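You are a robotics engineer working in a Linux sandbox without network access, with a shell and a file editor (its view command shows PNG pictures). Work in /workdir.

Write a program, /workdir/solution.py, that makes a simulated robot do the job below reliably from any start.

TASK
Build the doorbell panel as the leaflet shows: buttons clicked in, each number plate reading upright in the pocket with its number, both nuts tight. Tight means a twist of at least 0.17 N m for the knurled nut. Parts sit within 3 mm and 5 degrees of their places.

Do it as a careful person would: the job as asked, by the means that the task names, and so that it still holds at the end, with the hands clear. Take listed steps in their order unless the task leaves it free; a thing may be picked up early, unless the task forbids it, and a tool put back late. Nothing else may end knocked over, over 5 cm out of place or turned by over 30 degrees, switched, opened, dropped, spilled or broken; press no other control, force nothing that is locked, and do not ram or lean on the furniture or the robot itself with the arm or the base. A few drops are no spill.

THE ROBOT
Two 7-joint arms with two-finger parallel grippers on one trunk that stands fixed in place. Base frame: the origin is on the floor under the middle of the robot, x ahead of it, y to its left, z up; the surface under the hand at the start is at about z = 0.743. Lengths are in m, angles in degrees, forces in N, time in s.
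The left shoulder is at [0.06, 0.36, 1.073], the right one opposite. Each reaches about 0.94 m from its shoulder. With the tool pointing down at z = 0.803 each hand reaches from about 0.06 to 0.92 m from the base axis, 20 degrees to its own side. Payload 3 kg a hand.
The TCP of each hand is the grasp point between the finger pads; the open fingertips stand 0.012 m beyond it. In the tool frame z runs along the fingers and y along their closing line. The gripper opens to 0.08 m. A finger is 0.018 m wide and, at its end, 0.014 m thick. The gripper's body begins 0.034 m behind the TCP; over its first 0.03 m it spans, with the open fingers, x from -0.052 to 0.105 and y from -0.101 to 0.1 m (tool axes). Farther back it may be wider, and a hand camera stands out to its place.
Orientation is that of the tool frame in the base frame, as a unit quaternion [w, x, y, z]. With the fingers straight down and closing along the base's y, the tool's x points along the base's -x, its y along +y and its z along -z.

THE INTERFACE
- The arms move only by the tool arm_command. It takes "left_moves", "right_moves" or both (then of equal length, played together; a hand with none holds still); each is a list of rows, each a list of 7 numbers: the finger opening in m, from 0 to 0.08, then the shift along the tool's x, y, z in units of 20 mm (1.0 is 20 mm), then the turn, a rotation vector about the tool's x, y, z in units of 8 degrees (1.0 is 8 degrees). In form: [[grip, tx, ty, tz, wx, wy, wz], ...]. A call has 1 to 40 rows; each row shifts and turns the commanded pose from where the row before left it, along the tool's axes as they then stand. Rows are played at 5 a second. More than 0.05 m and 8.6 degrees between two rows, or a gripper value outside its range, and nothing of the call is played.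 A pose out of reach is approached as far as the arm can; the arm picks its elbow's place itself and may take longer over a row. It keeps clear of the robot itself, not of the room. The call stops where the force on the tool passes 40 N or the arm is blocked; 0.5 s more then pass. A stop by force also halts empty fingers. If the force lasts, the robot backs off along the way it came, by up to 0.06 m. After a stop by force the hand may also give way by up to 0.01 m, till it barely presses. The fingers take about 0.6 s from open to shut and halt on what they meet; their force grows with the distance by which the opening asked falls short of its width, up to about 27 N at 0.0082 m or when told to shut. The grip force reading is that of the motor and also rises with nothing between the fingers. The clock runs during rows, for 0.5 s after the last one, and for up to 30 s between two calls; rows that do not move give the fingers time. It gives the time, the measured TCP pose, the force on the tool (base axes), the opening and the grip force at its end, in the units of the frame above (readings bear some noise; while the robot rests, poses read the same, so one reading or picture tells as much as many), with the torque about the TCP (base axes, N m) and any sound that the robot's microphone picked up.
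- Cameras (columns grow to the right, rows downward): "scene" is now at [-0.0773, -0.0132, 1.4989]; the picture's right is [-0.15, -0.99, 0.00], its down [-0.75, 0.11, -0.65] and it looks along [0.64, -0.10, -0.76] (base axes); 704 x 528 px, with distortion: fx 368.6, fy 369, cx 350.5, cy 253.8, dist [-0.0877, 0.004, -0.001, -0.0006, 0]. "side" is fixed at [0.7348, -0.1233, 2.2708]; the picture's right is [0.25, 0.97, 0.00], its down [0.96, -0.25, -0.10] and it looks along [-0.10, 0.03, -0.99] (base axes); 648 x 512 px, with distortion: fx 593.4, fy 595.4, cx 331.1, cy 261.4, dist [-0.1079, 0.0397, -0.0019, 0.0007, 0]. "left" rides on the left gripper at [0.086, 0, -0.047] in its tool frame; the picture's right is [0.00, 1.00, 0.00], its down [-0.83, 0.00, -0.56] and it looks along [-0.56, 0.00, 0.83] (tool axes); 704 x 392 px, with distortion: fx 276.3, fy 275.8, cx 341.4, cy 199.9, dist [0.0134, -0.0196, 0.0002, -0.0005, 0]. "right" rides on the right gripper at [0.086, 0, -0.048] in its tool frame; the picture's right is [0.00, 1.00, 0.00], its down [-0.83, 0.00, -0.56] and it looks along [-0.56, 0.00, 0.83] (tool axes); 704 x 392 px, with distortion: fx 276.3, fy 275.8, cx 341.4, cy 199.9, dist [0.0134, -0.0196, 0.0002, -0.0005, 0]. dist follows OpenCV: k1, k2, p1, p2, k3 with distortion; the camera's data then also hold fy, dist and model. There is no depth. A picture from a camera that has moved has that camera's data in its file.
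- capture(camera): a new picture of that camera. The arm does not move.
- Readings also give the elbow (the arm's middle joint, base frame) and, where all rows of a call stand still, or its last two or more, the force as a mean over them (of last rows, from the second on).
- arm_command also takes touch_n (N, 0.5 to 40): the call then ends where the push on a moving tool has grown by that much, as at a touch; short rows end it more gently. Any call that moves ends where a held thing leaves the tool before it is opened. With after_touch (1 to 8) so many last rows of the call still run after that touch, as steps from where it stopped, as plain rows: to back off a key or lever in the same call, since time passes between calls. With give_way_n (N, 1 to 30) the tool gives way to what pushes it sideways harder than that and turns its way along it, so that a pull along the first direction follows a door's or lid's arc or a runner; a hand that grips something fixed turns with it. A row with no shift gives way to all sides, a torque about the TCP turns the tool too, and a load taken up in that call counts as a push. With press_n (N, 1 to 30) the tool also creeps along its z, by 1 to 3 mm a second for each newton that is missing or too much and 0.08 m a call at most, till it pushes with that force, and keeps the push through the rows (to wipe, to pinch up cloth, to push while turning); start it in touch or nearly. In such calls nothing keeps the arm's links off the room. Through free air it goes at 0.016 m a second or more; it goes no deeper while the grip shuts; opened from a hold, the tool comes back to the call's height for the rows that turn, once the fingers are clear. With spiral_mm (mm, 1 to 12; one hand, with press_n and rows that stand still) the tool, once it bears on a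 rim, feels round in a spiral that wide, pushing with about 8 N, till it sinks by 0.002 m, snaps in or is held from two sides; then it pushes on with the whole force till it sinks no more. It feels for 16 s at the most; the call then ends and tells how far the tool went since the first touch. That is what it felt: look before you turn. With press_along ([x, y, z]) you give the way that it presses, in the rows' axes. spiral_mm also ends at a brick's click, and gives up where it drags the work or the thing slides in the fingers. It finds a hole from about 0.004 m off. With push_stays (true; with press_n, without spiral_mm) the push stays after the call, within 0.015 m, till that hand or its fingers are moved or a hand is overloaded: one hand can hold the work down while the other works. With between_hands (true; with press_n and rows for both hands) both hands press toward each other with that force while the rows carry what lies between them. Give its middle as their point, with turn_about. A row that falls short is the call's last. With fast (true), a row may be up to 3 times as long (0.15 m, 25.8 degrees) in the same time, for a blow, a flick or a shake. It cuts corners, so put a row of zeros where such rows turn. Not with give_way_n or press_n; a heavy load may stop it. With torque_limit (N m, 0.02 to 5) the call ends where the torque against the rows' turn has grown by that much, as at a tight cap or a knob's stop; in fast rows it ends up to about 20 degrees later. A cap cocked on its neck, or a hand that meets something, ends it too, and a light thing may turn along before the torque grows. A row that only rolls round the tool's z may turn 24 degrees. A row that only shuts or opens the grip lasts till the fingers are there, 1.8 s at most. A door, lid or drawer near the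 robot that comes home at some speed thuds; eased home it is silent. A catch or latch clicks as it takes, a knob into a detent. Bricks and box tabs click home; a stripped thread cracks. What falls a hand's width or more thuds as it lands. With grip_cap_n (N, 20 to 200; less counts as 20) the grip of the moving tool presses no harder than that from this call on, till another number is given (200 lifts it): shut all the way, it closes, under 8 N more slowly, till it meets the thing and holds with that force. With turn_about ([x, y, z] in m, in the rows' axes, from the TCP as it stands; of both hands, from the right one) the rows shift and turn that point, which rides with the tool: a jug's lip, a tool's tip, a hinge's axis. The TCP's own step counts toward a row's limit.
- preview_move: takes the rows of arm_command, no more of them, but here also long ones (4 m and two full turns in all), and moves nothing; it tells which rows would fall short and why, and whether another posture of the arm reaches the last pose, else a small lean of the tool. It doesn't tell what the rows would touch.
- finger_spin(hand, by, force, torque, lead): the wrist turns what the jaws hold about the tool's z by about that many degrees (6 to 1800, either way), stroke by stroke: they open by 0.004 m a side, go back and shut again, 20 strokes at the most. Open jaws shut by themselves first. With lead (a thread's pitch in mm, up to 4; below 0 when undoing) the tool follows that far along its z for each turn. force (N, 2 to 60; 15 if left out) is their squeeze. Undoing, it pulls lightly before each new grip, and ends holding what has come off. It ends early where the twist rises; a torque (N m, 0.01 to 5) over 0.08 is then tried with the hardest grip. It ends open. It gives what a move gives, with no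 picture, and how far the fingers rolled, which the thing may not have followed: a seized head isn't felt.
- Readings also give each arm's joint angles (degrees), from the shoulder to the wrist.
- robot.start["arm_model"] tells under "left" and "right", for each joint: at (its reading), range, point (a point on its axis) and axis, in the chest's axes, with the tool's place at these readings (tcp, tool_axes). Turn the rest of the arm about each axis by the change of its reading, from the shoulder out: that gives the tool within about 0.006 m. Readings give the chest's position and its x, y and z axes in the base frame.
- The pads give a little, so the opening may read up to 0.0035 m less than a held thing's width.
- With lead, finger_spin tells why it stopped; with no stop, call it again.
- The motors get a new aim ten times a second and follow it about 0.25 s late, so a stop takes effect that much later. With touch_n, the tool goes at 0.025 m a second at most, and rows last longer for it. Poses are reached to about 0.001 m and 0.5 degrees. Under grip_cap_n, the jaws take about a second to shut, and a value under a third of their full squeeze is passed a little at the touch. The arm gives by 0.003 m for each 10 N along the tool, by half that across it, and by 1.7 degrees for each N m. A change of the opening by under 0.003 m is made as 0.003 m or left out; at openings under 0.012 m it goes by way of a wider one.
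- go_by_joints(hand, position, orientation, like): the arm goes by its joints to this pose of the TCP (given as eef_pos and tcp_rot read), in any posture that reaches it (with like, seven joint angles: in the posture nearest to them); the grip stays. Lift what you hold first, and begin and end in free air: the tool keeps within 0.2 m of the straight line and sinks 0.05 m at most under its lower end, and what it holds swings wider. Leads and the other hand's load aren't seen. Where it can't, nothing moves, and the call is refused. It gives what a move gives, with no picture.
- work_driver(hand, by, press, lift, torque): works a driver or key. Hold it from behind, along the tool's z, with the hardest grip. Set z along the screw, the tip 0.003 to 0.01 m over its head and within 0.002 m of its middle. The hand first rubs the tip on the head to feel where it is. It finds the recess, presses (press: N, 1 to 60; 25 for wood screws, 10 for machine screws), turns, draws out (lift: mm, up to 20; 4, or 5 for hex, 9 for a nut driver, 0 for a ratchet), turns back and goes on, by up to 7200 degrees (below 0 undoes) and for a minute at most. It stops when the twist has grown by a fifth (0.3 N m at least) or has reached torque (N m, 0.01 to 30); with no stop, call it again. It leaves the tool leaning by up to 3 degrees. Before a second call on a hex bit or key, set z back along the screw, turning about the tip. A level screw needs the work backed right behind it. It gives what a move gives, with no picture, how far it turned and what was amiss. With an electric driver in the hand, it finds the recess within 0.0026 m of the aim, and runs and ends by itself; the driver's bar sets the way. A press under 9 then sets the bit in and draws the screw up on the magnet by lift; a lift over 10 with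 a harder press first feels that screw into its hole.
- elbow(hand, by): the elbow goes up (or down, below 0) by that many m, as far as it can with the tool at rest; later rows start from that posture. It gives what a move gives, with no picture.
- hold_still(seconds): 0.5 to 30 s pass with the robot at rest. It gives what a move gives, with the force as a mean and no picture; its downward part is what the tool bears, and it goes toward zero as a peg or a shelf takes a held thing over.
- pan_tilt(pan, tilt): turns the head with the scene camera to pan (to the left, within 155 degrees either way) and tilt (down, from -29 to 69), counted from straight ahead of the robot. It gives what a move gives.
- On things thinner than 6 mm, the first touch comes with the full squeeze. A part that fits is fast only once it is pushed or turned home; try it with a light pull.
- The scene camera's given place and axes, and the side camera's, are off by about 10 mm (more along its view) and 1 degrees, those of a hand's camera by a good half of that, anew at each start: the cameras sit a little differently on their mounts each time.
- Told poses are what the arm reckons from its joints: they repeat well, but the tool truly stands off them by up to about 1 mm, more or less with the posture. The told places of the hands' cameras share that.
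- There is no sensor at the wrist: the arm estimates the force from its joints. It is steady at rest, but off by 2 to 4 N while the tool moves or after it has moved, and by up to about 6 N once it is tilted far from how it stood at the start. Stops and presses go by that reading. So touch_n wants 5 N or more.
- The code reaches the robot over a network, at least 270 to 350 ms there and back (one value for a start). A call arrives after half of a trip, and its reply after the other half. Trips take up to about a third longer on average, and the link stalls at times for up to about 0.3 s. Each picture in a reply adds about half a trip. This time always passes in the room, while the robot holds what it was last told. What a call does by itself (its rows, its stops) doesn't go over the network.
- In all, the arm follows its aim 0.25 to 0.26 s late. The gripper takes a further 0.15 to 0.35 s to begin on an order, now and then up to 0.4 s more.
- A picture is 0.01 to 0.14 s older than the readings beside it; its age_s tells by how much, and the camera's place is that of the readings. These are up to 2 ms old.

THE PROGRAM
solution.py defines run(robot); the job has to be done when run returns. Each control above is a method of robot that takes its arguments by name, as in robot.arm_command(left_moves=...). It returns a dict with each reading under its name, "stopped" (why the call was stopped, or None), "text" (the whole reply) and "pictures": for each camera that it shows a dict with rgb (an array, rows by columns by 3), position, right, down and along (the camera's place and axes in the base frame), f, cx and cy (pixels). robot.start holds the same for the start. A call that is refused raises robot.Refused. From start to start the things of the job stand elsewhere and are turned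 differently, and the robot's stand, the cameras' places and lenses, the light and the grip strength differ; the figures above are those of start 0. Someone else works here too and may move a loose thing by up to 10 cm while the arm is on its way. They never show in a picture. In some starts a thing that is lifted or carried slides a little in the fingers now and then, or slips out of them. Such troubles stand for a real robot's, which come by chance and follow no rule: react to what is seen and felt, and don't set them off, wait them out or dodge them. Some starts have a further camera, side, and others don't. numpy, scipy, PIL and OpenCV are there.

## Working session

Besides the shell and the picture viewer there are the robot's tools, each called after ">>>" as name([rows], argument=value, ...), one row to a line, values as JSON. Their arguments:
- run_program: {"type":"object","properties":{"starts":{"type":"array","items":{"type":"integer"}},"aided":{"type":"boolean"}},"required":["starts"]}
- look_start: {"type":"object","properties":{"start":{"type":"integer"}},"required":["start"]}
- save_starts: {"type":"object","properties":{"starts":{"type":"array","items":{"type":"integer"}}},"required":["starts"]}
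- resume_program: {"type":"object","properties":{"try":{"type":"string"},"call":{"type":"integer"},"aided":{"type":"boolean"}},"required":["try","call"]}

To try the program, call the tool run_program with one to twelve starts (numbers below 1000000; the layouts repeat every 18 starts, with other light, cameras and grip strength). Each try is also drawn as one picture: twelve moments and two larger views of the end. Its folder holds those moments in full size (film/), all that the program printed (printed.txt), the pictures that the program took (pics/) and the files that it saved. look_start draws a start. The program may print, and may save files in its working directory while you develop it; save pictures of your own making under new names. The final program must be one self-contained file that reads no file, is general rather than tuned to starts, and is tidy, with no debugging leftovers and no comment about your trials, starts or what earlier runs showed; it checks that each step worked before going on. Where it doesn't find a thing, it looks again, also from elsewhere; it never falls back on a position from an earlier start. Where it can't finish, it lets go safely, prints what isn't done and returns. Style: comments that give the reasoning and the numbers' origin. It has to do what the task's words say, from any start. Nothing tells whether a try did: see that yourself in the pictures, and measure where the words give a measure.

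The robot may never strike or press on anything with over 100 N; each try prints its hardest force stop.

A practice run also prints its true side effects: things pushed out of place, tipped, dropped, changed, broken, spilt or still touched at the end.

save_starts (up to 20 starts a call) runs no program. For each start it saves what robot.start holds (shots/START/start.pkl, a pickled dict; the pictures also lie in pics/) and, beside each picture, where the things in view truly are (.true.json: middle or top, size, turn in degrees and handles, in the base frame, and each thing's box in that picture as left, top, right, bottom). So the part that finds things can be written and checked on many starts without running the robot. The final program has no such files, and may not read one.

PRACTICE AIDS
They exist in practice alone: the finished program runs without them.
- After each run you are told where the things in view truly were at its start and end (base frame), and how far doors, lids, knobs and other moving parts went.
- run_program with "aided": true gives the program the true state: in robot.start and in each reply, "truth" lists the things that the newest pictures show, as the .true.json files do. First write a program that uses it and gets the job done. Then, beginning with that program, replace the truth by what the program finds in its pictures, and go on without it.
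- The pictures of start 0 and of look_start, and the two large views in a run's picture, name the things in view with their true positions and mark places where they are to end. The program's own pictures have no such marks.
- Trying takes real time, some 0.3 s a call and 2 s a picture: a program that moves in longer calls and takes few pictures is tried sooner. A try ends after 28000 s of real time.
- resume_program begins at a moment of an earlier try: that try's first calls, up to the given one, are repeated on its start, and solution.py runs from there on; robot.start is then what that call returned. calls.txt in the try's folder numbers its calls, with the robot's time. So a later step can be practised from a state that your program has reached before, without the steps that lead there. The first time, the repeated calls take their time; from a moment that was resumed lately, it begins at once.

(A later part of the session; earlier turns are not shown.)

```bash
cd /workdir && cat src/60_job.py | sed -n 330,490p; cat dev/logger.py; cat dev/ed.py; cat dev/build.py
```

```text
        return -2.5 * MM < proud < 2 * MM

    def press_buttons_again(self):
        """A pop tells that a button has been pulled out of its click, but not which one."""
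        for part in self.inventory.fitted:
            arm = self.nearest_first(part.place)[0]
            poke = inverse(aim((TIP + BUTTON.height / 2) * Z))
            goal = seat_pose(arm, self.inventory, part, poke, part.frame, True) if part.shape is BUTTON else None
            if goal is not None:
                arm.grip, arm.sounds = 0.0, []
                arm.travel(shift(z=0.015) @ goal, goal)
                if not self.press_home(arm, part, part.frame):
                    print("Not done: a button may have come loose again.")
                arm.rise(0.02)

    def tighten(self, arm, part, seat):
        """Spins the nut down its stud. Tells whether it ends on the face plate."""
        # It went on where the stud truly is, give or take the play of its hole.
        aside = (part.place - seat[:3, 3]) * [1, 1, 0]
        middle = seat[:3, 3] + aside - unit(aside) * min(length(aside) / 2, 0.5 * MM)
        stud = inverse(self.inventory.panel) @ seat
        facing = arm.easy_heading(middle) + 45  # which leaves the wrist room to turn clockwise
        proud, idle = THREAD_START, 0

        def straddle():
            arm.go(aim(middle + (TIP + 0.023) * Z, facing), aim(middle + TIP * Z, facing))
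            arm.set_grip(34 * MM)
            # The fingertips have to pass over the number plates.
            arm.glide(aim(middle + (TIP + max(proud, 1.5 * MM)) * Z, facing), touch_n=FIRM_TOUCH)

        while idle < 3:
            straddle()
            arm.call("finger_spin", hand=arm.side, by=1800, lead=1.0, torque=TIGHT + 0.03)
            arm.grip = float(arm.read("finger_gap"))
            log('spun', (arm.tool[:3, 3] - seat[:3, 3]) * 1000) #dev
            if length(arm.tool[:2, 3] - middle[:2]) > 2.5 * MM:  # it may have dragged the panel along
                self.track_panel(arm)
                middle = (self.inventory.panel @ stud)[:3, 3]
            arm.go(aim(middle + (TIP + 0.023) * Z, facing), aim(middle + TIP * Z, facing))
            # The fingers stay apart for the stud's end.
            before, proud = proud, self.feel_top(arm, middle + NUT.height / 2 * Z, TOUCH + 2, 13 * MM)
            idle += proud > before - MM
            if abs(proud) < 2 * MM:
                straddle()
                arm.set_grip(0)
                stop = arm.send([[0, 0, 0, 0, 0, 0.5]] * 20, torque_limit=TIGHT)
                arm.set_grip(34 * MM)
                log('TWIST', stop, heading(arm.tool) - facing) #dev
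                if "torque" in (stop or ""):
                    return True
        if abs(proud) < 2 * MM:
            print("A nut is as tight as the fingers get it; the wrist didn't confirm the torque.")
        return abs(proud) < 2 * MM

    def secure(self, arm, seat):
        """Lets go of the inserted part and brings it home. If that fails, it is taken out again."""
        part, grasp, on_panel = arm.part, arm.aimed, inverse(self.inventory.panel) @ seat
        for _ in range(3):
            self.release(arm, RELEASE)
            opening = arm.grip
            home = (self.tighten if part.shape is NUT else self.press_home)(arm, part, seat)
            arm.rise(0.02)
            if home:
                break
            self.pusher, arm.grip = arm, opening
            arm.go(shift(z=0.025) @ grasp, grasp)
            arm.glide(grasp, touch_n=FIRM_TOUCH)
            arm.set_grip(0)
            arm.part = part
            if not arm.rise(0.015, touch_n=TOUCH):  # if it is fast already, it takes 11 N to lift the panel with it
                raise Trouble(f"the {part.shape.name} doesn't sit in its place")
            arm.glide(grasp, touch_n=2 * FIRM_TOUCH)
        else:
            print(f"Not done: the {part.shape.name} is fast, but short of its seat.")
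            self.release(arm, RELEASE)
            arm.rise(0.03)
        self.inventory.fitted.append(Part(part.shape, self.inventory.panel @ on_panel))

    # ---- One step of the leaflet ----

    def bring(self, part, seat):
        """Carries the part once. Tells whether it is fitted now."""
        arms = self.nearest_first(part.place)
        planned = self.choose_move(arms, part, seat)
        arm = planned.arm if planned else arms[0]
        self.inspect(arm, part)
        move = self.choose_move([arm], part, seat)
        log('PLAN', part.shape.name, arm.side, move and ('direct' if move.direct else 'stage', round(heading(move.grasp)), round(angle_between(move.grasp[:3, 2], -Z)), round(move.opening, 4))) #dev
        if not move:
            gaps = {other: other.distance(placed(part.frame, part.shape.hull)).min()
                    for other in self.inventory.loose if other is not part}
            if seat is not None and not planned and min(gaps.values(), default=1) < 0.04:
                self.bring(min(gaps, key=lambda other: gaps[other] + 0.01 * RANDOM.random()), None)
            raise Trouble(f"there is no way to grasp the {part.shape.name}")
        self.pick(part, move)
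        if move.direct:
            self.insert(arm, seat)
            self.secure(arm, seat)
        else:
            self.set_down(arm)
        return move.direct

    def fit(self, shape, seat):
        def at_hand():
            return [part for part in self.inventory.loose if part.shape is shape]

        part, self.troubles = Part(shape, np.eye(4)), 0
        for _ in range(18):
            try:
                for arm in self.arms:
                    if arm.part:
                        self.set_down(arm)
                if self.pusher:
                    self.track_panel(self.pusher)
                if any("pop" in arm.sounds for arm in self.arms):
                    self.press_buttons_again()
                for arm in self.arms:
                    arm.sounds = []
                self.hunt(shape, part.place, 18 if not at_hand() else 2 if self.troubles else 0)
                if not at_hand():
                    break
                part = min(at_hand(), key=lambda part: part.troubles // 2 + length(part.place[:2] - STAGE))
                if self.bring(part, self.inventory.panel @ seat):
                    return
            except Trouble as trouble:
                log('TROUBLE', trouble) #dev
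                part.troubles, self.troubles = part.troubles + 1, self.troubles + 1
                if self.troubles > 8:
                    raise
                for arm in self.arms:
                    if not arm.part and arm.lowest(arm.tool) < CRUISE - 0.02:
                        arm.rise(0.03)
        raise Trouble(f"the {shape.name} " + ("can't be brought to its place" if at_hand() else "is nowhere to be seen"))

    def finish(self):
        """Puts down what a hand still holds, and draws both hands back."""
        for arm in self.arms:
            try:
                if arm.part:
                    arm.glide(lowered(arm.part.shape, arm.part.frame) @ inverse(arm.part.held), touch_n=FIRM_TOUCH)
                    self.release(arm, RELEASE)
                arm.park()
            except Trouble as trouble:
                print(f"The {arm.side} hand stays over the bench: {trouble}.")
                arm.rise(max(0.0, CRUISE - arm.lowest(arm.tool)), touch_n=FIRM_TOUCH)


def run(robot):
    job, done = Job(robot), 0
    try:
        resumed = resume(job) #dev
        if resumed is not None: done, job.set_up = resumed, lambda: None #dev
        job.set_up()
        for shape, seat in STEPS[done:]:
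            checkpoint(job, done) #dev
            job.fit(shape, seat)
            done += 1
    except (Trouble, robot.Refused) as trouble:
        print(f"Stopped: {trouble}. Not fitted: {', '.join(shape.name for shape, _ in STEPS[done:])}.")
    final_look(job) #dev
    job.finish()


# ---------------- development harness ----------------
import pickle as _pickle, time as _time, traceback as _tb, sys as _sys
class Logged:
    def __init__(s, robot):
        s._r = robot; s.start = robot.start; s.Refused = robot.Refused; s.n = 0; s.t = 0
        s._f = open('log.pkl', 'wb'); _pickle.dump(('start', {}, robot.start), s._f); s._f.flush()
    def __getattr__(s, name):
        def f(**k):
            try:
                o = getattr(s._r, name)(**k)
            except s._r.Refused as e:
                _pickle.dump((name, k, 'REFUSED ' + str(e)), s._f); s._f.flush(); log('REFUSED', name, e); raise
            s.n += 1; s.t = o.get('time_s', s.t)
            c = dict(o)
            if c.get('pictures'):
                c['pictures'] = {n: dict(p, rgb=cv2.imencode('.png', np.asarray(p['rgb'], np.uint8))[1].tobytes()) for n, p in o['pictures'].items()}
            _pickle.dump((name, k, c), s._f); s._f.flush()
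            if name not in ('capture', 'preview_move'):
                side = k.get('hand') or ('left' if 'left_moves' in k else 'right')
                opts = {a: (len(b) if a.endswith('moves') else b) for a, b in k.items() if a not in ('position', 'orientation', 'like')}
                if side + '_eef_pos' in o:
                    log('   ', name, opts, o[side + '_eef_pos'], 'F', o[side + '_force'], 'gap', o[side + '_finger_gap'], o[side + '_grasp_force'], 'q', np.round(o[side + '_joint angles']).astype(int).tolist(), '|', {a: str(b)[:150] for a, b in o.items() if a not in s.start and 'mean force' not in a and 'joints allow' not in a and a != 'stops so far'} or '')
            return o
        return f
_LOG = None; _ROBOT = None
def log(*a):
    global _LOG
    if _LOG is None: _LOG = open('trace.txt', 'w')
    with np.printoptions(precision=4, suppress=True, linewidth=200):
        _LOG.write('[%d %.0fs] ' % (_ROBOT.n, _ROBOT.t) + ' '.join(map(str, a)) + '\n'); _LOG.flush()
_inner_run = run
def run(robot):
    global _ROBOT
    _ROBOT = Logged(robot); t0 = _time.time(); c0 = _time.process_time()
    try:
        _inner_run(_ROBOT)
    except Exception:
        log(_tb.format_exc()); print(_tb.format_exc()[-600:])
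    print('real %.0f cpu %.0f sim %.0f calls %d' % (_time.time() - t0, _time.process_time() - c0, _ROBOT.t, _ROBOT.n))
def keep(tag, part, views, held=None):
    with open('keep.pkl', 'ab') as f:
        _pickle.dump(dict(tag=tag, n=_ROBOT.n, name=part.shape.name, frame=part.frame, held=held,
                          views=[dict(n=v.n, camera=v.camera, tool=v.tool, gap=v.gap, cast=v.cast) for v in views]), f)
_look = Arm.look
def _numbered_look(arm):
    v = _look(arm); v.n = _ROBOT.n; return v
Arm.look = _numbered_look
def checkpoint(job, done):
    parts = lambda ps: [(p.shape.name, p.frame, p.troubles) for p in ps]
    arms = [job.arms[0], job.arms[0].other]
    state = dict(done=done, n=_ROBOT.n, loose=parts(job.inventory.loose), fitted=parts(job.inventory.fitted), leaflet=job.room.leaflet, panel=job.inventory.panel, pusher=job.pusher and job.pusher.side,
                 start=job.first_start if hasattr(job, 'first_start') else None,
                 arms=[dict(side=a.side, seed=a.calibration.seed, values=a.calibration.values, panel=a.panel, cast=a.calibration.cast, rest=a.rest, ready=a.ready, grip=a.grip, reading=a.reading, commanded=a.commanded) for a in arms])
    for a in state['arms']: a['reading'] = {k: v for k, v in a['reading'].items() if k != 'pictures'}
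    _pickle.dump(state, open('state_%d.pkl' % done, 'wb')); log('=== STEP', done, STEPS[done][0].name if done < len(STEPS) else 'end')
def resume(job):
    """With /workdir/tmp/resume.txt ('run step') and a robot time above zero, restores that checkpoint."""
    if _ROBOT.start.get('time_s', 1) == 0: return None
    folder, done = open('/workdir/tmp/resume.txt').read().split()
    state = _pickle.load(open('/workdir/runs/%s/state_%s.pkl' % (folder, done), 'rb'))
    job.first_start = _ROBOT.start = state['start'] or _pickle.load(open('/workdir/runs/%s/log.pkl' % folder, 'rb'))[2]
    shapes = {s.name: s for s in KIT}; arms = []
    for a in state['arms']:
        arm = Arm(_ROBOT, a['side'], job.room, a['seed']); c = arm.calibration; c.values, c.panel, c.cast = a['values'], a['panel'], a['cast']
        arm.rest, arm.ready, arm.grip, arm.reading, arm.commanded = a['rest'], a['ready'], a['grip'], a['reading'], a['commanded']; arms.append(arm)
    arms[0].other, arms[1].other = arms[1], arms[0]; job.arms = [a for a in arms if a.ready]
    job.room.leaflet, job.room.margin = state['leaflet'], 15 * MM
    job.inventory.loose, job.inventory.fitted = ([Part(shapes[n], f) for n, f, _ in state[k]] for k in ('loose', 'fitted'))
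    job.inventory.panel = state.get('panel', np.eye(4)); job.pusher = {a.side: a for a in arms}.get(state.get('pusher', arms[0].side))
    return state['done']
import os as _os, json as _json
_CHAOS = _json.load(open('/workdir/tmp/chaos.json')) if _os.path.exists('/workdir/tmp/chaos.json') else {}
_DICE = np.random.default_rng(int(''.join(c for c in _os.getcwd() if c.isdigit()) or 0)); _TESTED = set()
def chaos(job, arm, move):
    """Practice only: lets go of a part over the panel, to test the recovery."""
    part = arm.part; kind = part.shape.name.split()[0]; step = len(job.inventory.fitted), part.shape.name
    if step in _TESTED or not move.direct: return
    _TESTED.add(step)
    if _DICE.random() >= _CHAOS.get(kind, 0): return
    spot = np.r_[_DICE.uniform(-1, 1, 2) * (0.13, 0.075), 0]
    if kind == 'button' and arm.side == 'left' and _DICE.random() < 0.3: spot += [p for p in job.inventory.loose if p.shape is FACE_PLATE][0].place * [1, 1, 0]
    if kind == 'face': spot = part.place * [1, 1, 0] * _DICE.uniform(*_CHAOS.get('share', (0.1, 0.9)))
    goal = pose(spot - part.place * [1, 1, 0]) @ arm.aimed; goal = shift(z=CRUISE - arm.lowest(goal)) @ goal
    try: arm.travel(goal)
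    except Trouble: 
        if arm.part: return
        raise
    log('CHAOS', part.shape.name, spot); arm.part = None; arm.set_grip(arm.read("finger_gap") + 8 * MM)
    raise Trouble(f"the {part.shape.name} was let go")
if _CHAOS:
    _fit = Job.fit
    def _going_on(job, shape, seat):
        try: _fit(job, shape, seat)
        except Trouble as t:
            log('CHAOS gave up', t); print('gave up', t)
            if shape is FACE_PLATE: raise
    Job.fit = _going_on
    STEPS = STEPS[:_CHAOS.get('steps', 20)]
def final_look(job):
    if job.arms and not any(a.part for a in job.arms):
        arm = job.arms[0]; views = [job.look_at(arm, (0, 0, 0), 0.2, 0, p, r) for p, r in ((15, 0), (-15, 0))]
        keep('final', Part(FACE_PLATE, np.eye(4)), list(filter(None, views)))
def culprit(arm, joints, reached=None):
    if reached is not None and not reached.all(): return 'unreached at %d/%d %s' % (np.argmin(reached), len(reached), joints[np.argmin(reached)].round())
    c, r = arm.spheres(joints); o, sz = arm.other.spheres(arm.other.read('joint angles')); large = sz > .02
    opts = {'other': (length(c[:, :, None] - o[large]) - sz[large] - .06).min(2) - r, 'room': arm.room.clearance(c) - r + 1e-6}
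    for i, (lo, hi) in enumerate(FURNITURE): opts['box%d' % i] = box_distance(c, lo, hi) - r
    k = min(opts, key=lambda k: opts[k].min()); i, j = np.unravel_index(np.argmin(opts[k]), opts[k].shape)
    return '%s %.3f row %d/%d sphere %d at %s' % (k, opts[k].min(), i, len(joints), j, c[i, j].round(2))
"""Small editing helpers: F(path) opens, rep(a,b) replaces, cut(a,b,new) replaces from a up to b."""
import atexit
_cur=[None,None]
def _flush():
    if _cur[0]: open(_cur[0],'w').write(_cur[1])
atexit.register(_flush)
def F(p):
    import glob
    _flush(); p=(glob.glob('/workdir/src/'+p+'*') or ['/workdir/'+p])[0]; _cur[:]=[p,open(p).read()]
def rep(a,b,n=1):
    assert _cur[1].count(a)==n,(a,_cur[1].count(a)); _cur[1]=_cur[1].replace(a,b)
def cut(a,b,new):
    s=_cur[1]; i=s.index(a); j=s.index(b,i) if b else len(s); _cur[1]=s[:i]+new+s[j:]
"""build.py [main.py] [--final]: concatenates src into solution.py. Lines ending in '#dev' are dropped from the final file."""
import sys, glob
final = '--final' in sys.argv
mains = [a for a in sys.argv[1:] if not a.startswith('--')]
text = ''.join(open(f).read().rstrip('\n') + '\n\n\n' for f in sorted(glob.glob('/workdir/src/*.py')) + mains)
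if final:
    text = ''.join(l for l in text.splitlines(True) if not l.rstrip().endswith('#dev')).rstrip('\n') + '\n'
else:
    text += open('/workdir/dev/logger.py').read()
compile(text, 'solution.py', 'exec')
open('/workdir/solution.py', 'w').write(text)
print(len(text.splitlines()), 'lines')
```

```bash
cd /workdir && cat src/40_arm.py src/45_motion.py
```

```text
# ======================================================================================
# The room and the arms
# ======================================================================================

# Furniture as boxes (low corner, high corner). The walls and the letter boxes (with their
# knobs) stand 8 mm and more proud of where the pictures put them.
FURNITURE = [
    ((*BENCH[0], BENCH_Z - 0.06), (*BENCH[1], BENCH_Z)),
    ((*MAT[0], BENCH_Z - 0.01), (*MAT[1], MAT_Z)),
    ((*-PANEL_HALF, MAT_Z - 0.01), (*PANEL_HALF, 0.0)),
    ((0.410, 0.200, BENCH_Z), (0.610, 0.450, BENCH_Z + 0.04)),  # two cloths
    ((-0.480, 0.320, BENCH_Z), (-0.180, 0.515, BENCH_Z + 0.08)),
    ((0.558, -0.348, 0.135), (1.0, 0.230, 0.750)),  # letter boxes
    ((0.546, 0.045, 0.180), (1.0, 0.090, 0.620)),  # their two columns of knobs
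    ((0.546, -0.222, 0.180), (1.0, -0.177, 0.620)),
    ((0.740, -2.0, -1.0), (1.5, 1.0, 2.0)),  # right wall
    ((-1.5, -2.0, -1.0), (-0.610, 1.0, 2.0)),  # left wall
    ((-1.5, -2.0, -1.0), (-0.585, -0.290, 2.0)),  # its door frame
    ((-1.5, -0.600, 0.200), (-0.540, -0.360, 0.360)),  # the door's handle
    ((-1.5, -0.290, 0.420), (-0.570, 0.100, 0.800)),  # switches on the left wall
    ((-1.0, 0.180, 0.580), (1.0, 1.0, 2.0)),  # shelf
] + [((*stud - 3 * MM, -0.01), (*stud + 3 * MM, STUD_TOP)) for stud in STUDS]

LEAFLET_SIZE = np.array([0.400, 0.290])
LEAFLET_LEAN = 20  # back from upright


class Room:
    """What the arms must keep clear of, apart from the parts."""

    def __init__(self):
        # Till it has been seen, the leaflet is taken to fill all the space behind the tape.
        self.leaflet = None
        self.margin = 40 * MM  # for travel; it shrinks once the panel is measured

    def clearance(self, points):
        nearest = np.full(points.shape[:-1], 1.0)
        flat = points.reshape(-1, 3)
        first, last = flat.min(0, initial=9) - 0.15, flat.max(0, initial=-9) + 0.15
        for low, high in FURNITURE:
            if np.all(last > low) and np.all(first < high):
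                nearest = np.minimum(nearest, box_distance(points, low, high))
        width, height = LEAFLET_SIZE
        frame, half = self.leaflet, width / 2 + 10 * MM
        if frame is None:
            frame, half = shift(y=TAPE[1, 1]) @ turn(X, -LEAFLET_LEAN), 0.35
        local = placed(inverse(frame), points)
        return np.minimum(nearest, box_distance(local, (-half, -8 * MM, -0.05),
                                                (half, 0.15, height + 10 * MM)))


def finger_points(gap):
    """Points (tool frame) on the pads and the lower stems, close enough to catch a stud."""
    x, y, z = grid(np.linspace(-1, 1, 4) * FINGER_HALF_WIDTH,
                   np.linspace(0.1 * MM, FINGER_THICKNESS, 3), [TIP, 3 * MM, -6 * MM])
    stem_x, back = grid(np.linspace(-1, 1, 3) * 10 * MM, [0.4, 1.0])
    x, z = np.r_[x, stem_x], np.r_[z, -6 * MM - 22 * MM * back]
    y = np.r_[y, 16 * MM + 12 * MM * back] + gap / 2
    return np.r_[np.c_[x, y, z], np.c_[x, -y, z]]


def hand_spheres():
    """Spheres (x, y, z, radius in the tool frame) that cover gripper, camera and wrist."""
    body = [(x, y, z, 0.014) for x in (-0.020, 0.020) for y in np.linspace(-0.09, 0.09, 9)
            for z in (-0.046, -0.072, -0.098)]
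    bulge = [(-0.043, y, -0.043, 0.012) for y in np.linspace(-0.09, 0.09, 7)]
    camera = [(x, y, z, 0.012) for x in (0.075, 0.095) for y in (-0.014, 0.014)
              for z in (-0.043, -0.066)] + [(0.060, 0, -0.085, 0.018)]
    wrist = [(0, 0, z, 0.050) for z in (-0.135, -0.170, -0.207, -0.245)]
    return np.array(body + bulge + camera + wrist + [(-0.060, 0, -0.125, 0.032)])


HAND_SPHERES = hand_spheres()
STRAIGHT_ELBOW = 27  # the fourth joint's reading at full reach


class Kinematics:
    """One arm's joints, after the robot's own description of them. Base frame."""

    def __init__(self, start, side):
        model = start["arm_model"][side]
        chest = pose(start["chest position"], np.array(start["chest axes"]).T)
        self.at, self.limits = np.array(model["at"]), np.array(model["range"]) + [4, -4]
        self.limits[3, 0] = STRAIGHT_ELBOW + 3
        self.points = placed(chest, model["point"])
        self.axes = unit(rotated(chest, model["axis"]))
        tool_axes = Rotation.from_matrix(np.array(model["tool_axes"]).T).as_matrix()
        self.tool = chest @ pose(model["tcp"], tool_axes)
        self.twists = np.zeros((7, 4, 4))
        self.twists[:, :3, :3] = np.cross(np.eye(3), self.axes[:, None])
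        self.twists[:, :3, 3] = np.cross(self.points, self.axes)
        # Spheres on the links: the joint they follow, the centre, the radius. The forearm
        # meets the wrist 0.08 m to one side; both sides are covered.
        upper, elbow, wrist = self.points[2], self.points[3], self.points[4]
        inward = self.axes[5] * (1 if side == "right" else -1)
        self.links = ([(2, upper, 0.07), (4, wrist, 0.058), (4, wrist + 0.08 * inward, 0.055)]
                      + [(3, elbow + s * self.axes[3], 0.065) for s in (-0.055, 0.055)]
                      + [(4, wrist + s * (elbow - wrist) + 0.04 * inward, 0.075) for s in (0.3, 0.6)])

    def chain(self, joints):
        """How each link has moved from the described posture: 7 poses for each posture."""
        angles = np.radians(joints - self.at)[..., None, None]
        steps = np.eye(4) + np.sin(angles) * self.twists + (1 - np.cos(angles)) * (self.twists @ self.twists)
        for i in range(1, 7):
            steps[..., i, :, :] = steps[..., i - 1, :, :] @ steps[..., i, :, :]
        return steps

    def forward(self, joints):
        """The tool's pose and its Jacobian (6 x 7, for radians)."""
        chain = self.chain(joints)
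        tool = chain[..., 6, :, :] @ self.tool
        axes = np.einsum("...jab,jb->...ja", chain[..., :3, :3], self.axes)
        points = np.einsum("...jab,jb->...ja", chain[..., :3, :3], self.points) + chain[..., :3, 3]
        levers = np.cross(axes, tool[..., None, :3, 3] - points)
        return tool, np.swapaxes(np.concatenate([levers, axes], -1), -1, -2)

    def approach(self, joints, goals, moving, rounds):
        """Damped Newton steps of some joints toward the goals: the joints, and which got there."""
        joints = joints.copy()
        for _ in range(rounds):
            tool, jacobian = self.forward(joints)
            spin = 0.5 * np.cross(tool[:, :3, :3], goals[:, :3, :3], axis=1).sum(2)
            error = np.concatenate([goals[:, :3, 3] - tool[:, :3, 3], spin], 1)
            across = np.swapaxes(jacobian[:, :, moving], 1, 2)
            normal = across @ jacobian[:, :, moving] + 1e-4 * np.eye(len(moving))
            step = np.degrees(np.linalg.solve(normal, across @ error[..., None])[..., 0])
            joints[:, moving] += step / np.maximum(1, np.abs(step).max(1, keepdims=True) / 25)
        return joints, length(error) < 1e-3

    def slack(self, joints):
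        """How far the joints stay inside their working range."""
        return np.minimum(joints - self.limits[:, 0], self.limits[:, 1] - joints).min(-1)

    def solve(self, goals, tuck=0.0):
        """Joint angles for a stack of tool poses, and which of them are in reach.

        The third joint is set by tuck: at zero the elbow is up, else it leans to one side.
        """
        out = goals[:, :3, 3] - 0.2 * goals[:, :3, 2] - self.points[0]
        joints = np.tile([0.0, 10, -tuck, 115, 0, 55, 0], (len(goals), 1))
        joints[:, 0] = np.degrees(np.arctan2(out[:, 1], out[:, 0])) * self.axes[0, 2] + tuck
        local = inverse(self.forward(joints)[0]) @ goals
        roll = np.arctan2(local[:, 1, 0] - local[:, 0, 1], local[:, 0, 0] + local[:, 1, 1])
        joints[:, 6] = np.degrees(roll) * np.sign(self.axes[6] @ self.tool[:3, 2])
        joints, there = self.approach(joints, goals, [0, 1, 3, 4, 5, 6], 14)
        middle = self.limits.mean(1)
        joints = middle + wrapped(joints - middle)
        # Straight moves of the tool get neither to a flipped wrist nor out of a tightly folded elbow.
        return joints, there & (self.slack(joints) > 3) & (np.abs(joints[:, 4]) < 85) & (joints[:, 3] < 164)

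    def follow(self, joints, poses):
        """The joint angles along a path, and where it is in reach.

        The robot moves its joints as little as it can, so its posture depends on the way.
        """
        postures, there = [joints[None]], []
        for goal in poses:
            posture, reached = self.approach(postures[-1], goal[None], list(range(7)), 4)
            postures.append(posture)
            there.append(reached[0] and self.slack(posture[0]) > min(0, self.slack(joints) - 6))
        return np.concatenate(postures[1:]), np.array(there)

    def spheres(self, joints):
        """Centres and radii of spheres that cover the arm and the hand without its fingers."""
        chain = self.chain(joints)
        links = [placed(chain[..., joint, :, :], centre[None]) for joint, centre, _ in self.links]
        hand = placed(chain[..., 6, :, :] @ self.tool, HAND_SPHERES[:, :3])
        return (np.concatenate(links + [hand], -2),
                np.r_[[radius for _, _, radius in self.links], HAND_SPHERES[:, 3]])


def heading(tool):
    """The yaw that aim() would have been given for this pose."""
    local = tool @ inverse(DOWN)
    return np.degrees(np.arctan2(local[..., 1, 0] - local[..., 0, 1], local[..., 0, 0] + local[..., 1, 1]))


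def blend(start, goal, share, spin=0.0):
    """Poses on the straight way from start to goal, which turns by spin about the vertical."""
    share = np.asarray(share, float)
    lean = rotation_vector(inverse(start) @ turn(Z, -spin) @ goal)
    poses = turn(Z, spin * share) @ start @ turn(lean, np.degrees(share))
    poses[..., :3, 3] = start[:3, 3] + share[..., None] * (goal[:3, 3] - start[:3, 3])
    return poses


def steps(start, goal, speed, spin=0.0):
    """The way from start to goal as one pose for each row."""
    lean = apart(turn(Z, spin) @ start, goal)[1]
    rows = max(apart(start, goal)[0] / (speed * ROW_TIME), (abs(spin) + lean) / ROW_TURN)
    rows = int(np.ceil(rows - 1e-3))
    return blend(start, goal, np.arange(1, rows + 1) / rows, spin) if rows else np.zeros((0, 4, 4))


def through(poses):
    return np.concatenate([steps(a, b, CARRY_SPEED) for a, b in zip(poses, poses[1:])])


ROW_TIME, ROW_TURN, MOST_ROWS = 0.2, 8.4, 40
FREE_SPEED, CARRY_SPEED, CLOSE_SPEED = 0.22, 0.14, 0.05  # m/s
CRUISE = 45 * MM  # the lowest point of a travelling hand: above all that stands on the panel
HOP = -6 * MM  # the same for a short way beside the panel: above the loose parts
TUCK = 40  # degrees of the third joint that take the elbow away from the walls
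CAMERA = np.array([0.086, 0, -0.047])  # in the tool frame
SIGHT = unit(np.array([-0.42, 0, 0.907]))  # toward the middle of the picture's part without fingers


class Arm:
    """One arm with its hand camera. Its methods take and give poses in the panel's frame."""

    def __init__(self, robot, side, room, panel):
        self.robot, self.side, self.room = robot, side, room
        self.kinematics = Kinematics(robot.start, side)
        self.calibration = Calibration(panel)
        self.reading = robot.start
        self.commanded = self.told  # base frame
        self.mount = inverse(self.told) @ View(robot.start["pictures"][side]).told
        self.grip = OPEN
        self.part = None  # what it holds
        self.sounds = []  # what was heard while it moved
        self.other = None
        self.ready = False  # till it is calibrated
        self.rest = None  # the posture in which it waits while the other arm works

    # ---- Readings ----

    def read(self, name):
        return np.array(self.reading[f"{self.side}_{name}"], float)

    @property
    def told(self):
        return pose(self.read("eef_pos"), Rotation.from_quat(np.roll(self.read("tcp_rot"), -1)).as_matrix())

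    @property
    def panel(self):
        return self.calibration.panel

    @property
    def tool(self):
        return inverse(self.panel) @ self.told

    @property
    def aimed(self):
        return inverse(self.panel) @ self.commanded

    @property
    def shoulder(self):
        return placed(inverse(self.panel), self.kinematics.points)[0]

    @property
    def load(self):
        """Points on what it holds, in the tool frame."""
        return placed(self.part.held, self.part.shape.hull) if self.part else np.zeros((0, 3))

    def look(self):
        view = View(self.robot.capture(camera=self.side)["pictures"][self.side])
        view.told_tool, view.gap = view.told @ inverse(self.mount), float(self.read("finger_gap"))
        self.calibration.apply(view)
        return view

    # ---- Planning ----

    def easy_heading(self, place):
        """The tool's heading at a place that leaves the wrist in the middle of its range."""
        out = place - self.shoulder
        return np.degrees(np.arctan2(-out[..., 0], out[..., 1]))

    def strain(self, places):
        """How far the places lie outside the ring in which the arm is neither folded nor stretched."""
        radius = length((places - self.shoulder)[..., :2])
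        return np.abs(radius - np.clip(radius, 0.42, 0.72)) * self.ready

    def spheres(self, joints):
        centres, radii = self.kinematics.spheres(joints)
        return placed(inverse(self.panel), centres), radii

    def room_around(self, joints, reached, berth=0.04):
        """How far each posture keeps from the room, the resting other arm and full reach; -1 beyond it."""
        result = np.full(len(joints), -1.0)
        if reached.any():
            centres, radii = self.spheres(joints[reached])
            nearest = self.room.clearance(centres)
            if self.other.rest is not None:
                others, sizes = self.other.spheres(self.other.rest)
                large = sizes > 0.02  # grown by the berth, these cover the other gripper too
                nearest = np.minimum(nearest, (length(centres[:, :, None] - others[large]) - sizes[large]).min(2) - berth)
            spare_reach = 0.045 * MM * (joints[reached, 3] - STRAIGHT_ELBOW) ** 2
            result[reached] = np.minimum((nearest - radii).min(1), spare_reach)
        return result

    def leeway(self, goals):
        """The room around the arm at each pose, with the elbow tucked in where that helps."""
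        result = self.room_around(*self.kinematics.solve(self.panel @ goals), 0.08)
        for tuck in (TUCK, -TUCK):
            tight = (result > -0.08) & (result < 0.03)
            if tight.any():
                tucked = self.room_around(*self.kinematics.solve(self.panel @ goals[tight], tuck), 0.08)
                result[tight] = np.maximum(result[tight], tucked)
        return result

    def first_fit(self, goals, costs, margin):
        """The cheapest of the poses that the arm reaches with that much leeway, or None."""
        for chunk in np.array_split(np.argsort(costs), len(goals) // 120 + 1):
            good = chunk[self.leeway(goals[chunk]) > margin] if len(chunk) else []
            if len(good):
                return goals[good[0]]
        return None

    def lowest(self, tools):
        """Height of the lowest point of the hand and its load."""
        tips = placed(tools, np.r_[finger_points(self.read("finger_gap")), self.load])[..., 2]
        body = placed(tools, HAND_SPHERES[:, :3])[..., 2] - HAND_SPHERES[:, 3]
        return np.minimum(tips.min(-1), body.min(-1))

    def viewpoint(self, target, distance, yaw=0.0, pitch=25.0, roll=0.0):
        """The reachable pose that comes nearest to this way of looking at the target."""
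        farther, turned, pitched, rolled = grid([1, 1.25, 1.6], np.arange(-80, 81, 20),
                                                np.arange(-60, 31, 10), np.arange(-45, 46, 15))
        goals = (aim(target, yaw + turned, pitch + pitched, roll + rolled)
                 @ pose(-CAMERA - distance * farther[:, None] * SIGHT))
        costs = ((farther - 1) / 0.4) ** 2 + (turned / 40) ** 2 + (pitched / 25) ** 2 + (rolled / 25) ** 2
        high = (self.lowest(goals) > 0.03) & (goals[:, 2, 2] < -0.6)
        return self.first_fit(goals[high], costs[high], self.room.margin)

    def way_up(self, tool):
        """Three poses that lead up to cruising height, first out from under what hangs above."""
        low, high = (shift(z=max(0.0, height - self.lowest(tool))) @ tool for height in (HOP, CRUISE))
        inward = shift(-np.sign(tool[0, 3]) * np.array([0, 0.025, 0.05, 0.08]))
        *leeways, here = self.leeway(np.array([*(inward @ high), tool]))
        inward = inward[np.argmax(np.array(leeways) >= min(here - MM, self.room.margin))]
        return [low, inward @ low, inward @ high]

    def routes(self, goal):
        """Ways to the goal, the shortest first: up, across by way of open space, and down.

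        Each is a first leg, a posture to take after it (or None), and a second leg.
        """
        speed = CARRY_SPEED if self.part else FREE_SPEED
        start = self.aimed
        rise, fall = [start, *self.way_up(start)], [goal, *self.way_up(goal)][::-1]
        # The wrist's range is under a full turn, so it decides which way round to go.
        change = self.kinematics.solve(self.panel @ goal[None])[0][0] - self.read("joint angles")
        by_joints = (change[0] + change[2]) * self.kinematics.axes[0, 2] + change[6] * self.kinematics.axes[6, 2]
        likely = by_joints + wrapped(heading(goal) - heading(start) - by_joints)
        hub = np.array([np.clip(self.shoulder[0], -0.2, 0.2), max(self.shoulder[1] + 0.4, -0.3), 0.12])
        hub[1] = max(hub[1], -0.12) if self.part else hub[1]  # a load stays over the bench
        detours = (0, 0), (0.25, 1), (0.5, 0), (0.55, 1), (0.85, 0.2), (1, 1)
        for spin, (pull, sideways) in itertools.product((likely, likely - np.copysign(360, likely)), detours):
            near, far = (blend(end, aim(hub + (1 - sideways) * (end[:3, 3] - hub) * X, heading(end)), pull)
                         for end in (rise[-1], fall[0]))
            up, across = np.concatenate([through(rise), steps(rise[-1], near, speed)]), steps(near, far, speed, spin)
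            down = np.concatenate([steps(far, fall[0], speed), through(fall), goal[None]])
            yield np.concatenate([up, across]), None, down
            for tuck in (0, TUCK, -TUCK):
                postures, reached = self.kinematics.solve(self.panel @ np.array([far, near]), tuck)
                if reached[0]:
                    yield np.concatenate([up, across]), postures[0], down
                if reached[1]:
                    yield up, postures[1], np.concatenate([across, down])

    def route(self, goal, onward, drift):
        """The first way that is clear, together with the poses that are to follow it."""
        joints = self.read("joint angles")
        here = self.room_around(joints[None], np.array([True]))[0]
        there = self.leeway(np.array([goal, *onward])).min()
        best = -np.inf, None
        for first, posture, second in self.routes(goal):
            early = self.kinematics.follow(joints, self.panel @ np.array([self.aimed, *first]))
            late = self.kinematics.follow(early[0][-1] if posture is None else posture,
                                          self.panel @ np.array([*second, *onward]))
            # Near its ends a way can't be roomier than they are.
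            spare = min(self.room_around(*early).min() - min(self.room.margin, here - MM, there - MM),
                        self.room_around(*late).min() - min(self.room.margin, max(there - MM, 3 * MM)))
            aloft = np.concatenate([first, second])
            aloft = aloft[self.lowest(aloft) > CRUISE - MM]
            if self.part and len(aloft):
                spare = min(spare, self.room.clearance(placed(aloft, self.load)).min() - 15 * MM)
            if spare > best[0]: why = (here, there, spare, early, late) #dev
            if spare >= 0 and abs(late[0][-1, 2]) < drift + (0 if posture is None else TUCK):
                return first, posture, second
            if spare > best[0]:
                best = spare, (first, posture, second)
        if best[0] < -max(min(self.room.margin, here, there) - 2 * MM, MM):
            log('NOWAY here %.3f there %.3f spare %.3f' % why[:3], culprit(self, *why[3]), '|', culprit(self, *why[4]), 'from', self.aimed[:3, 3], 'to', goal[:3, 3], joints.round(), [self.kinematics.solve(self.panel @ goal[None], t)[0][0].round() for t in (0, TUCK, -TUCK)], heading(self.aimed), heading(goal)) #dev
            raise NoWay(f"the {self.side} arm finds no clear way")
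        return best[1]

    # ---- Moving ----

    def call(self, control, **arguments):
        """Runs a control after which the commanded pose is the measured one. Returns why it was stopped."""
        self.reading = getattr(self.robot, control)(**arguments)
        self.commanded = self.told
        self.sounds += re.findall("snap|pop", str(self.reading.get("heard")))
        if self.part:
            self.part.frame = self.tool @ self.part.held
            if self.read("finger_gap") < EMPTY_GAP or "left the tool" in (self.reading["stopped"] or ""):
                lost, self.part = self.part, None
                raise Trouble(f"the {lost.shape.name} slipped out of the fingers")
        return self.reading["stopped"]

    def send(self, rows, **options):
        return self.call("arm_command", **{f"{self.side}_moves": [[self.grip, *map(float, row)] for row in rows]}, **options)

    def play(self, poses, **options):
        """Moves through the poses, one to a row. Returns why it was stopped, or None."""
        for first in range(0, len(poses), MOST_ROWS - 1):
            # Rows are relative, so the first one makes up for what the last call was off by.
            chunk = np.array([self.told, self.commanded, *(self.panel @ poses[first:first + MOST_ROWS - 1])])
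            moves = inverse(chunk[:-1]) @ chunk[1:]
            stop = self.send(np.c_[moves[:, :3, 3] / (20 * MM), np.degrees(rotation_vector(moves)) / 8], **options)
            if stop:
                return stop
            distance, angle = apart(self.told, chunk[-1])
            if distance > 6 * MM or angle > 2.5:
                return "it fell short"
            self.commanded = chunk[-1]
        return None

    def glide(self, goal, speed=CLOSE_SPEED, **options):
        """Goes straight to the goal. Returns why it was stopped, or None."""
        return self.play(np.concatenate([steps(self.aimed, goal, speed), goal[None]]), **options)

        self.grip, aimed = float(np.clip(opening, 0, OPEN)), self.commanded
        if not self.send(np.zeros((1, 6))):
            self.commanded = aimed

    def rise(self, height, **options):
        goal = shift(z=height) @ self.aimed
        # A finger that grazes a fitted part can stop the first try.
        return self.glide(goal, **options) and (bool(options) or self.glide(goal))

    def take_posture(self, joints):
        """Swings the elbow while the tool stays where it is."""
        goal = self.commanded
        quaternion = np.roll(Rotation.from_matrix(goal[:3, :3]).as_quat(), 1)
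        try:
            return self.call("go_by_joints", hand=self.side, position=goal[:3, 3].tolist(),
                             orientation=quaternion.tolist(), like=joints.tolist())
        except self.robot.Refused as refusal:
            return str(refusal)

    def go(self, goal, *onward):
        """Goes to the goal through free air, in a posture that also suits the onward poses."""
        # The elbow is put back up once it has drifted, since the calibration holds best there.
        for drift in (30 if onward else TUCK + 10, 90, np.inf):
            if self.read("joint angles")[3] < STRAIGHT_ELBOW + 4:  # from there it could bend the wrong way
                self.commanded = pose(0.012 * unit(self.kinematics.points[0] - self.told[:3, 3])) @ self.told
                self.take_posture(self.kinematics.solve(self.commanded[None])[0][0])
            first, posture, second = self.route(goal, onward, drift)
            if posture is None:
                stop = self.play(np.concatenate([first, second]))
            else:
                stop = self.play(first) or self.take_posture(posture) or self.play(second)
            if not stop:
                return
        raise Trouble(f"the {self.side} arm didn't get there: {stop}")

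    def travel(self, goal, *onward):
        """Like go(), but the other arm makes room, and an empty hand may go by way of its rest."""
        self.other.park()
        try:
            self.go(goal, *onward)
        except NoWay:
            if self.part:
                raise
            self.park()
            self.go(goal, *onward)

    def choose_rest(self):
        """A posture drawn back to the arm's own side, as far as the walls allow."""
        outward = 1 if self.side == "left" else -1
        swing, radius = grid(np.arange(-50, 46, 5), [0.34, 0.40])
        goals = (pose(self.kinematics.points[0]) @ turn(Z, outward * swing - 90)
                 @ aim(np.c_[0 * radius, radius, 0 * radius - 0.05]))
        joints, reached = self.kinematics.solve(goals)
        room = self.room_around(joints, reached)
        best = np.argmin(100 * radius - swing + 3000 * np.maximum(0.06 - room, 0))
        self.rest = joints[best] if room[best] > 0.02 else self.read("joint angles")

    def park(self):
        goal = self.kinematics.forward(self.rest)[0]
        if apart(self.told, goal)[0] > 0.03:
            self.go(inverse(self.panel) @ goal)
```

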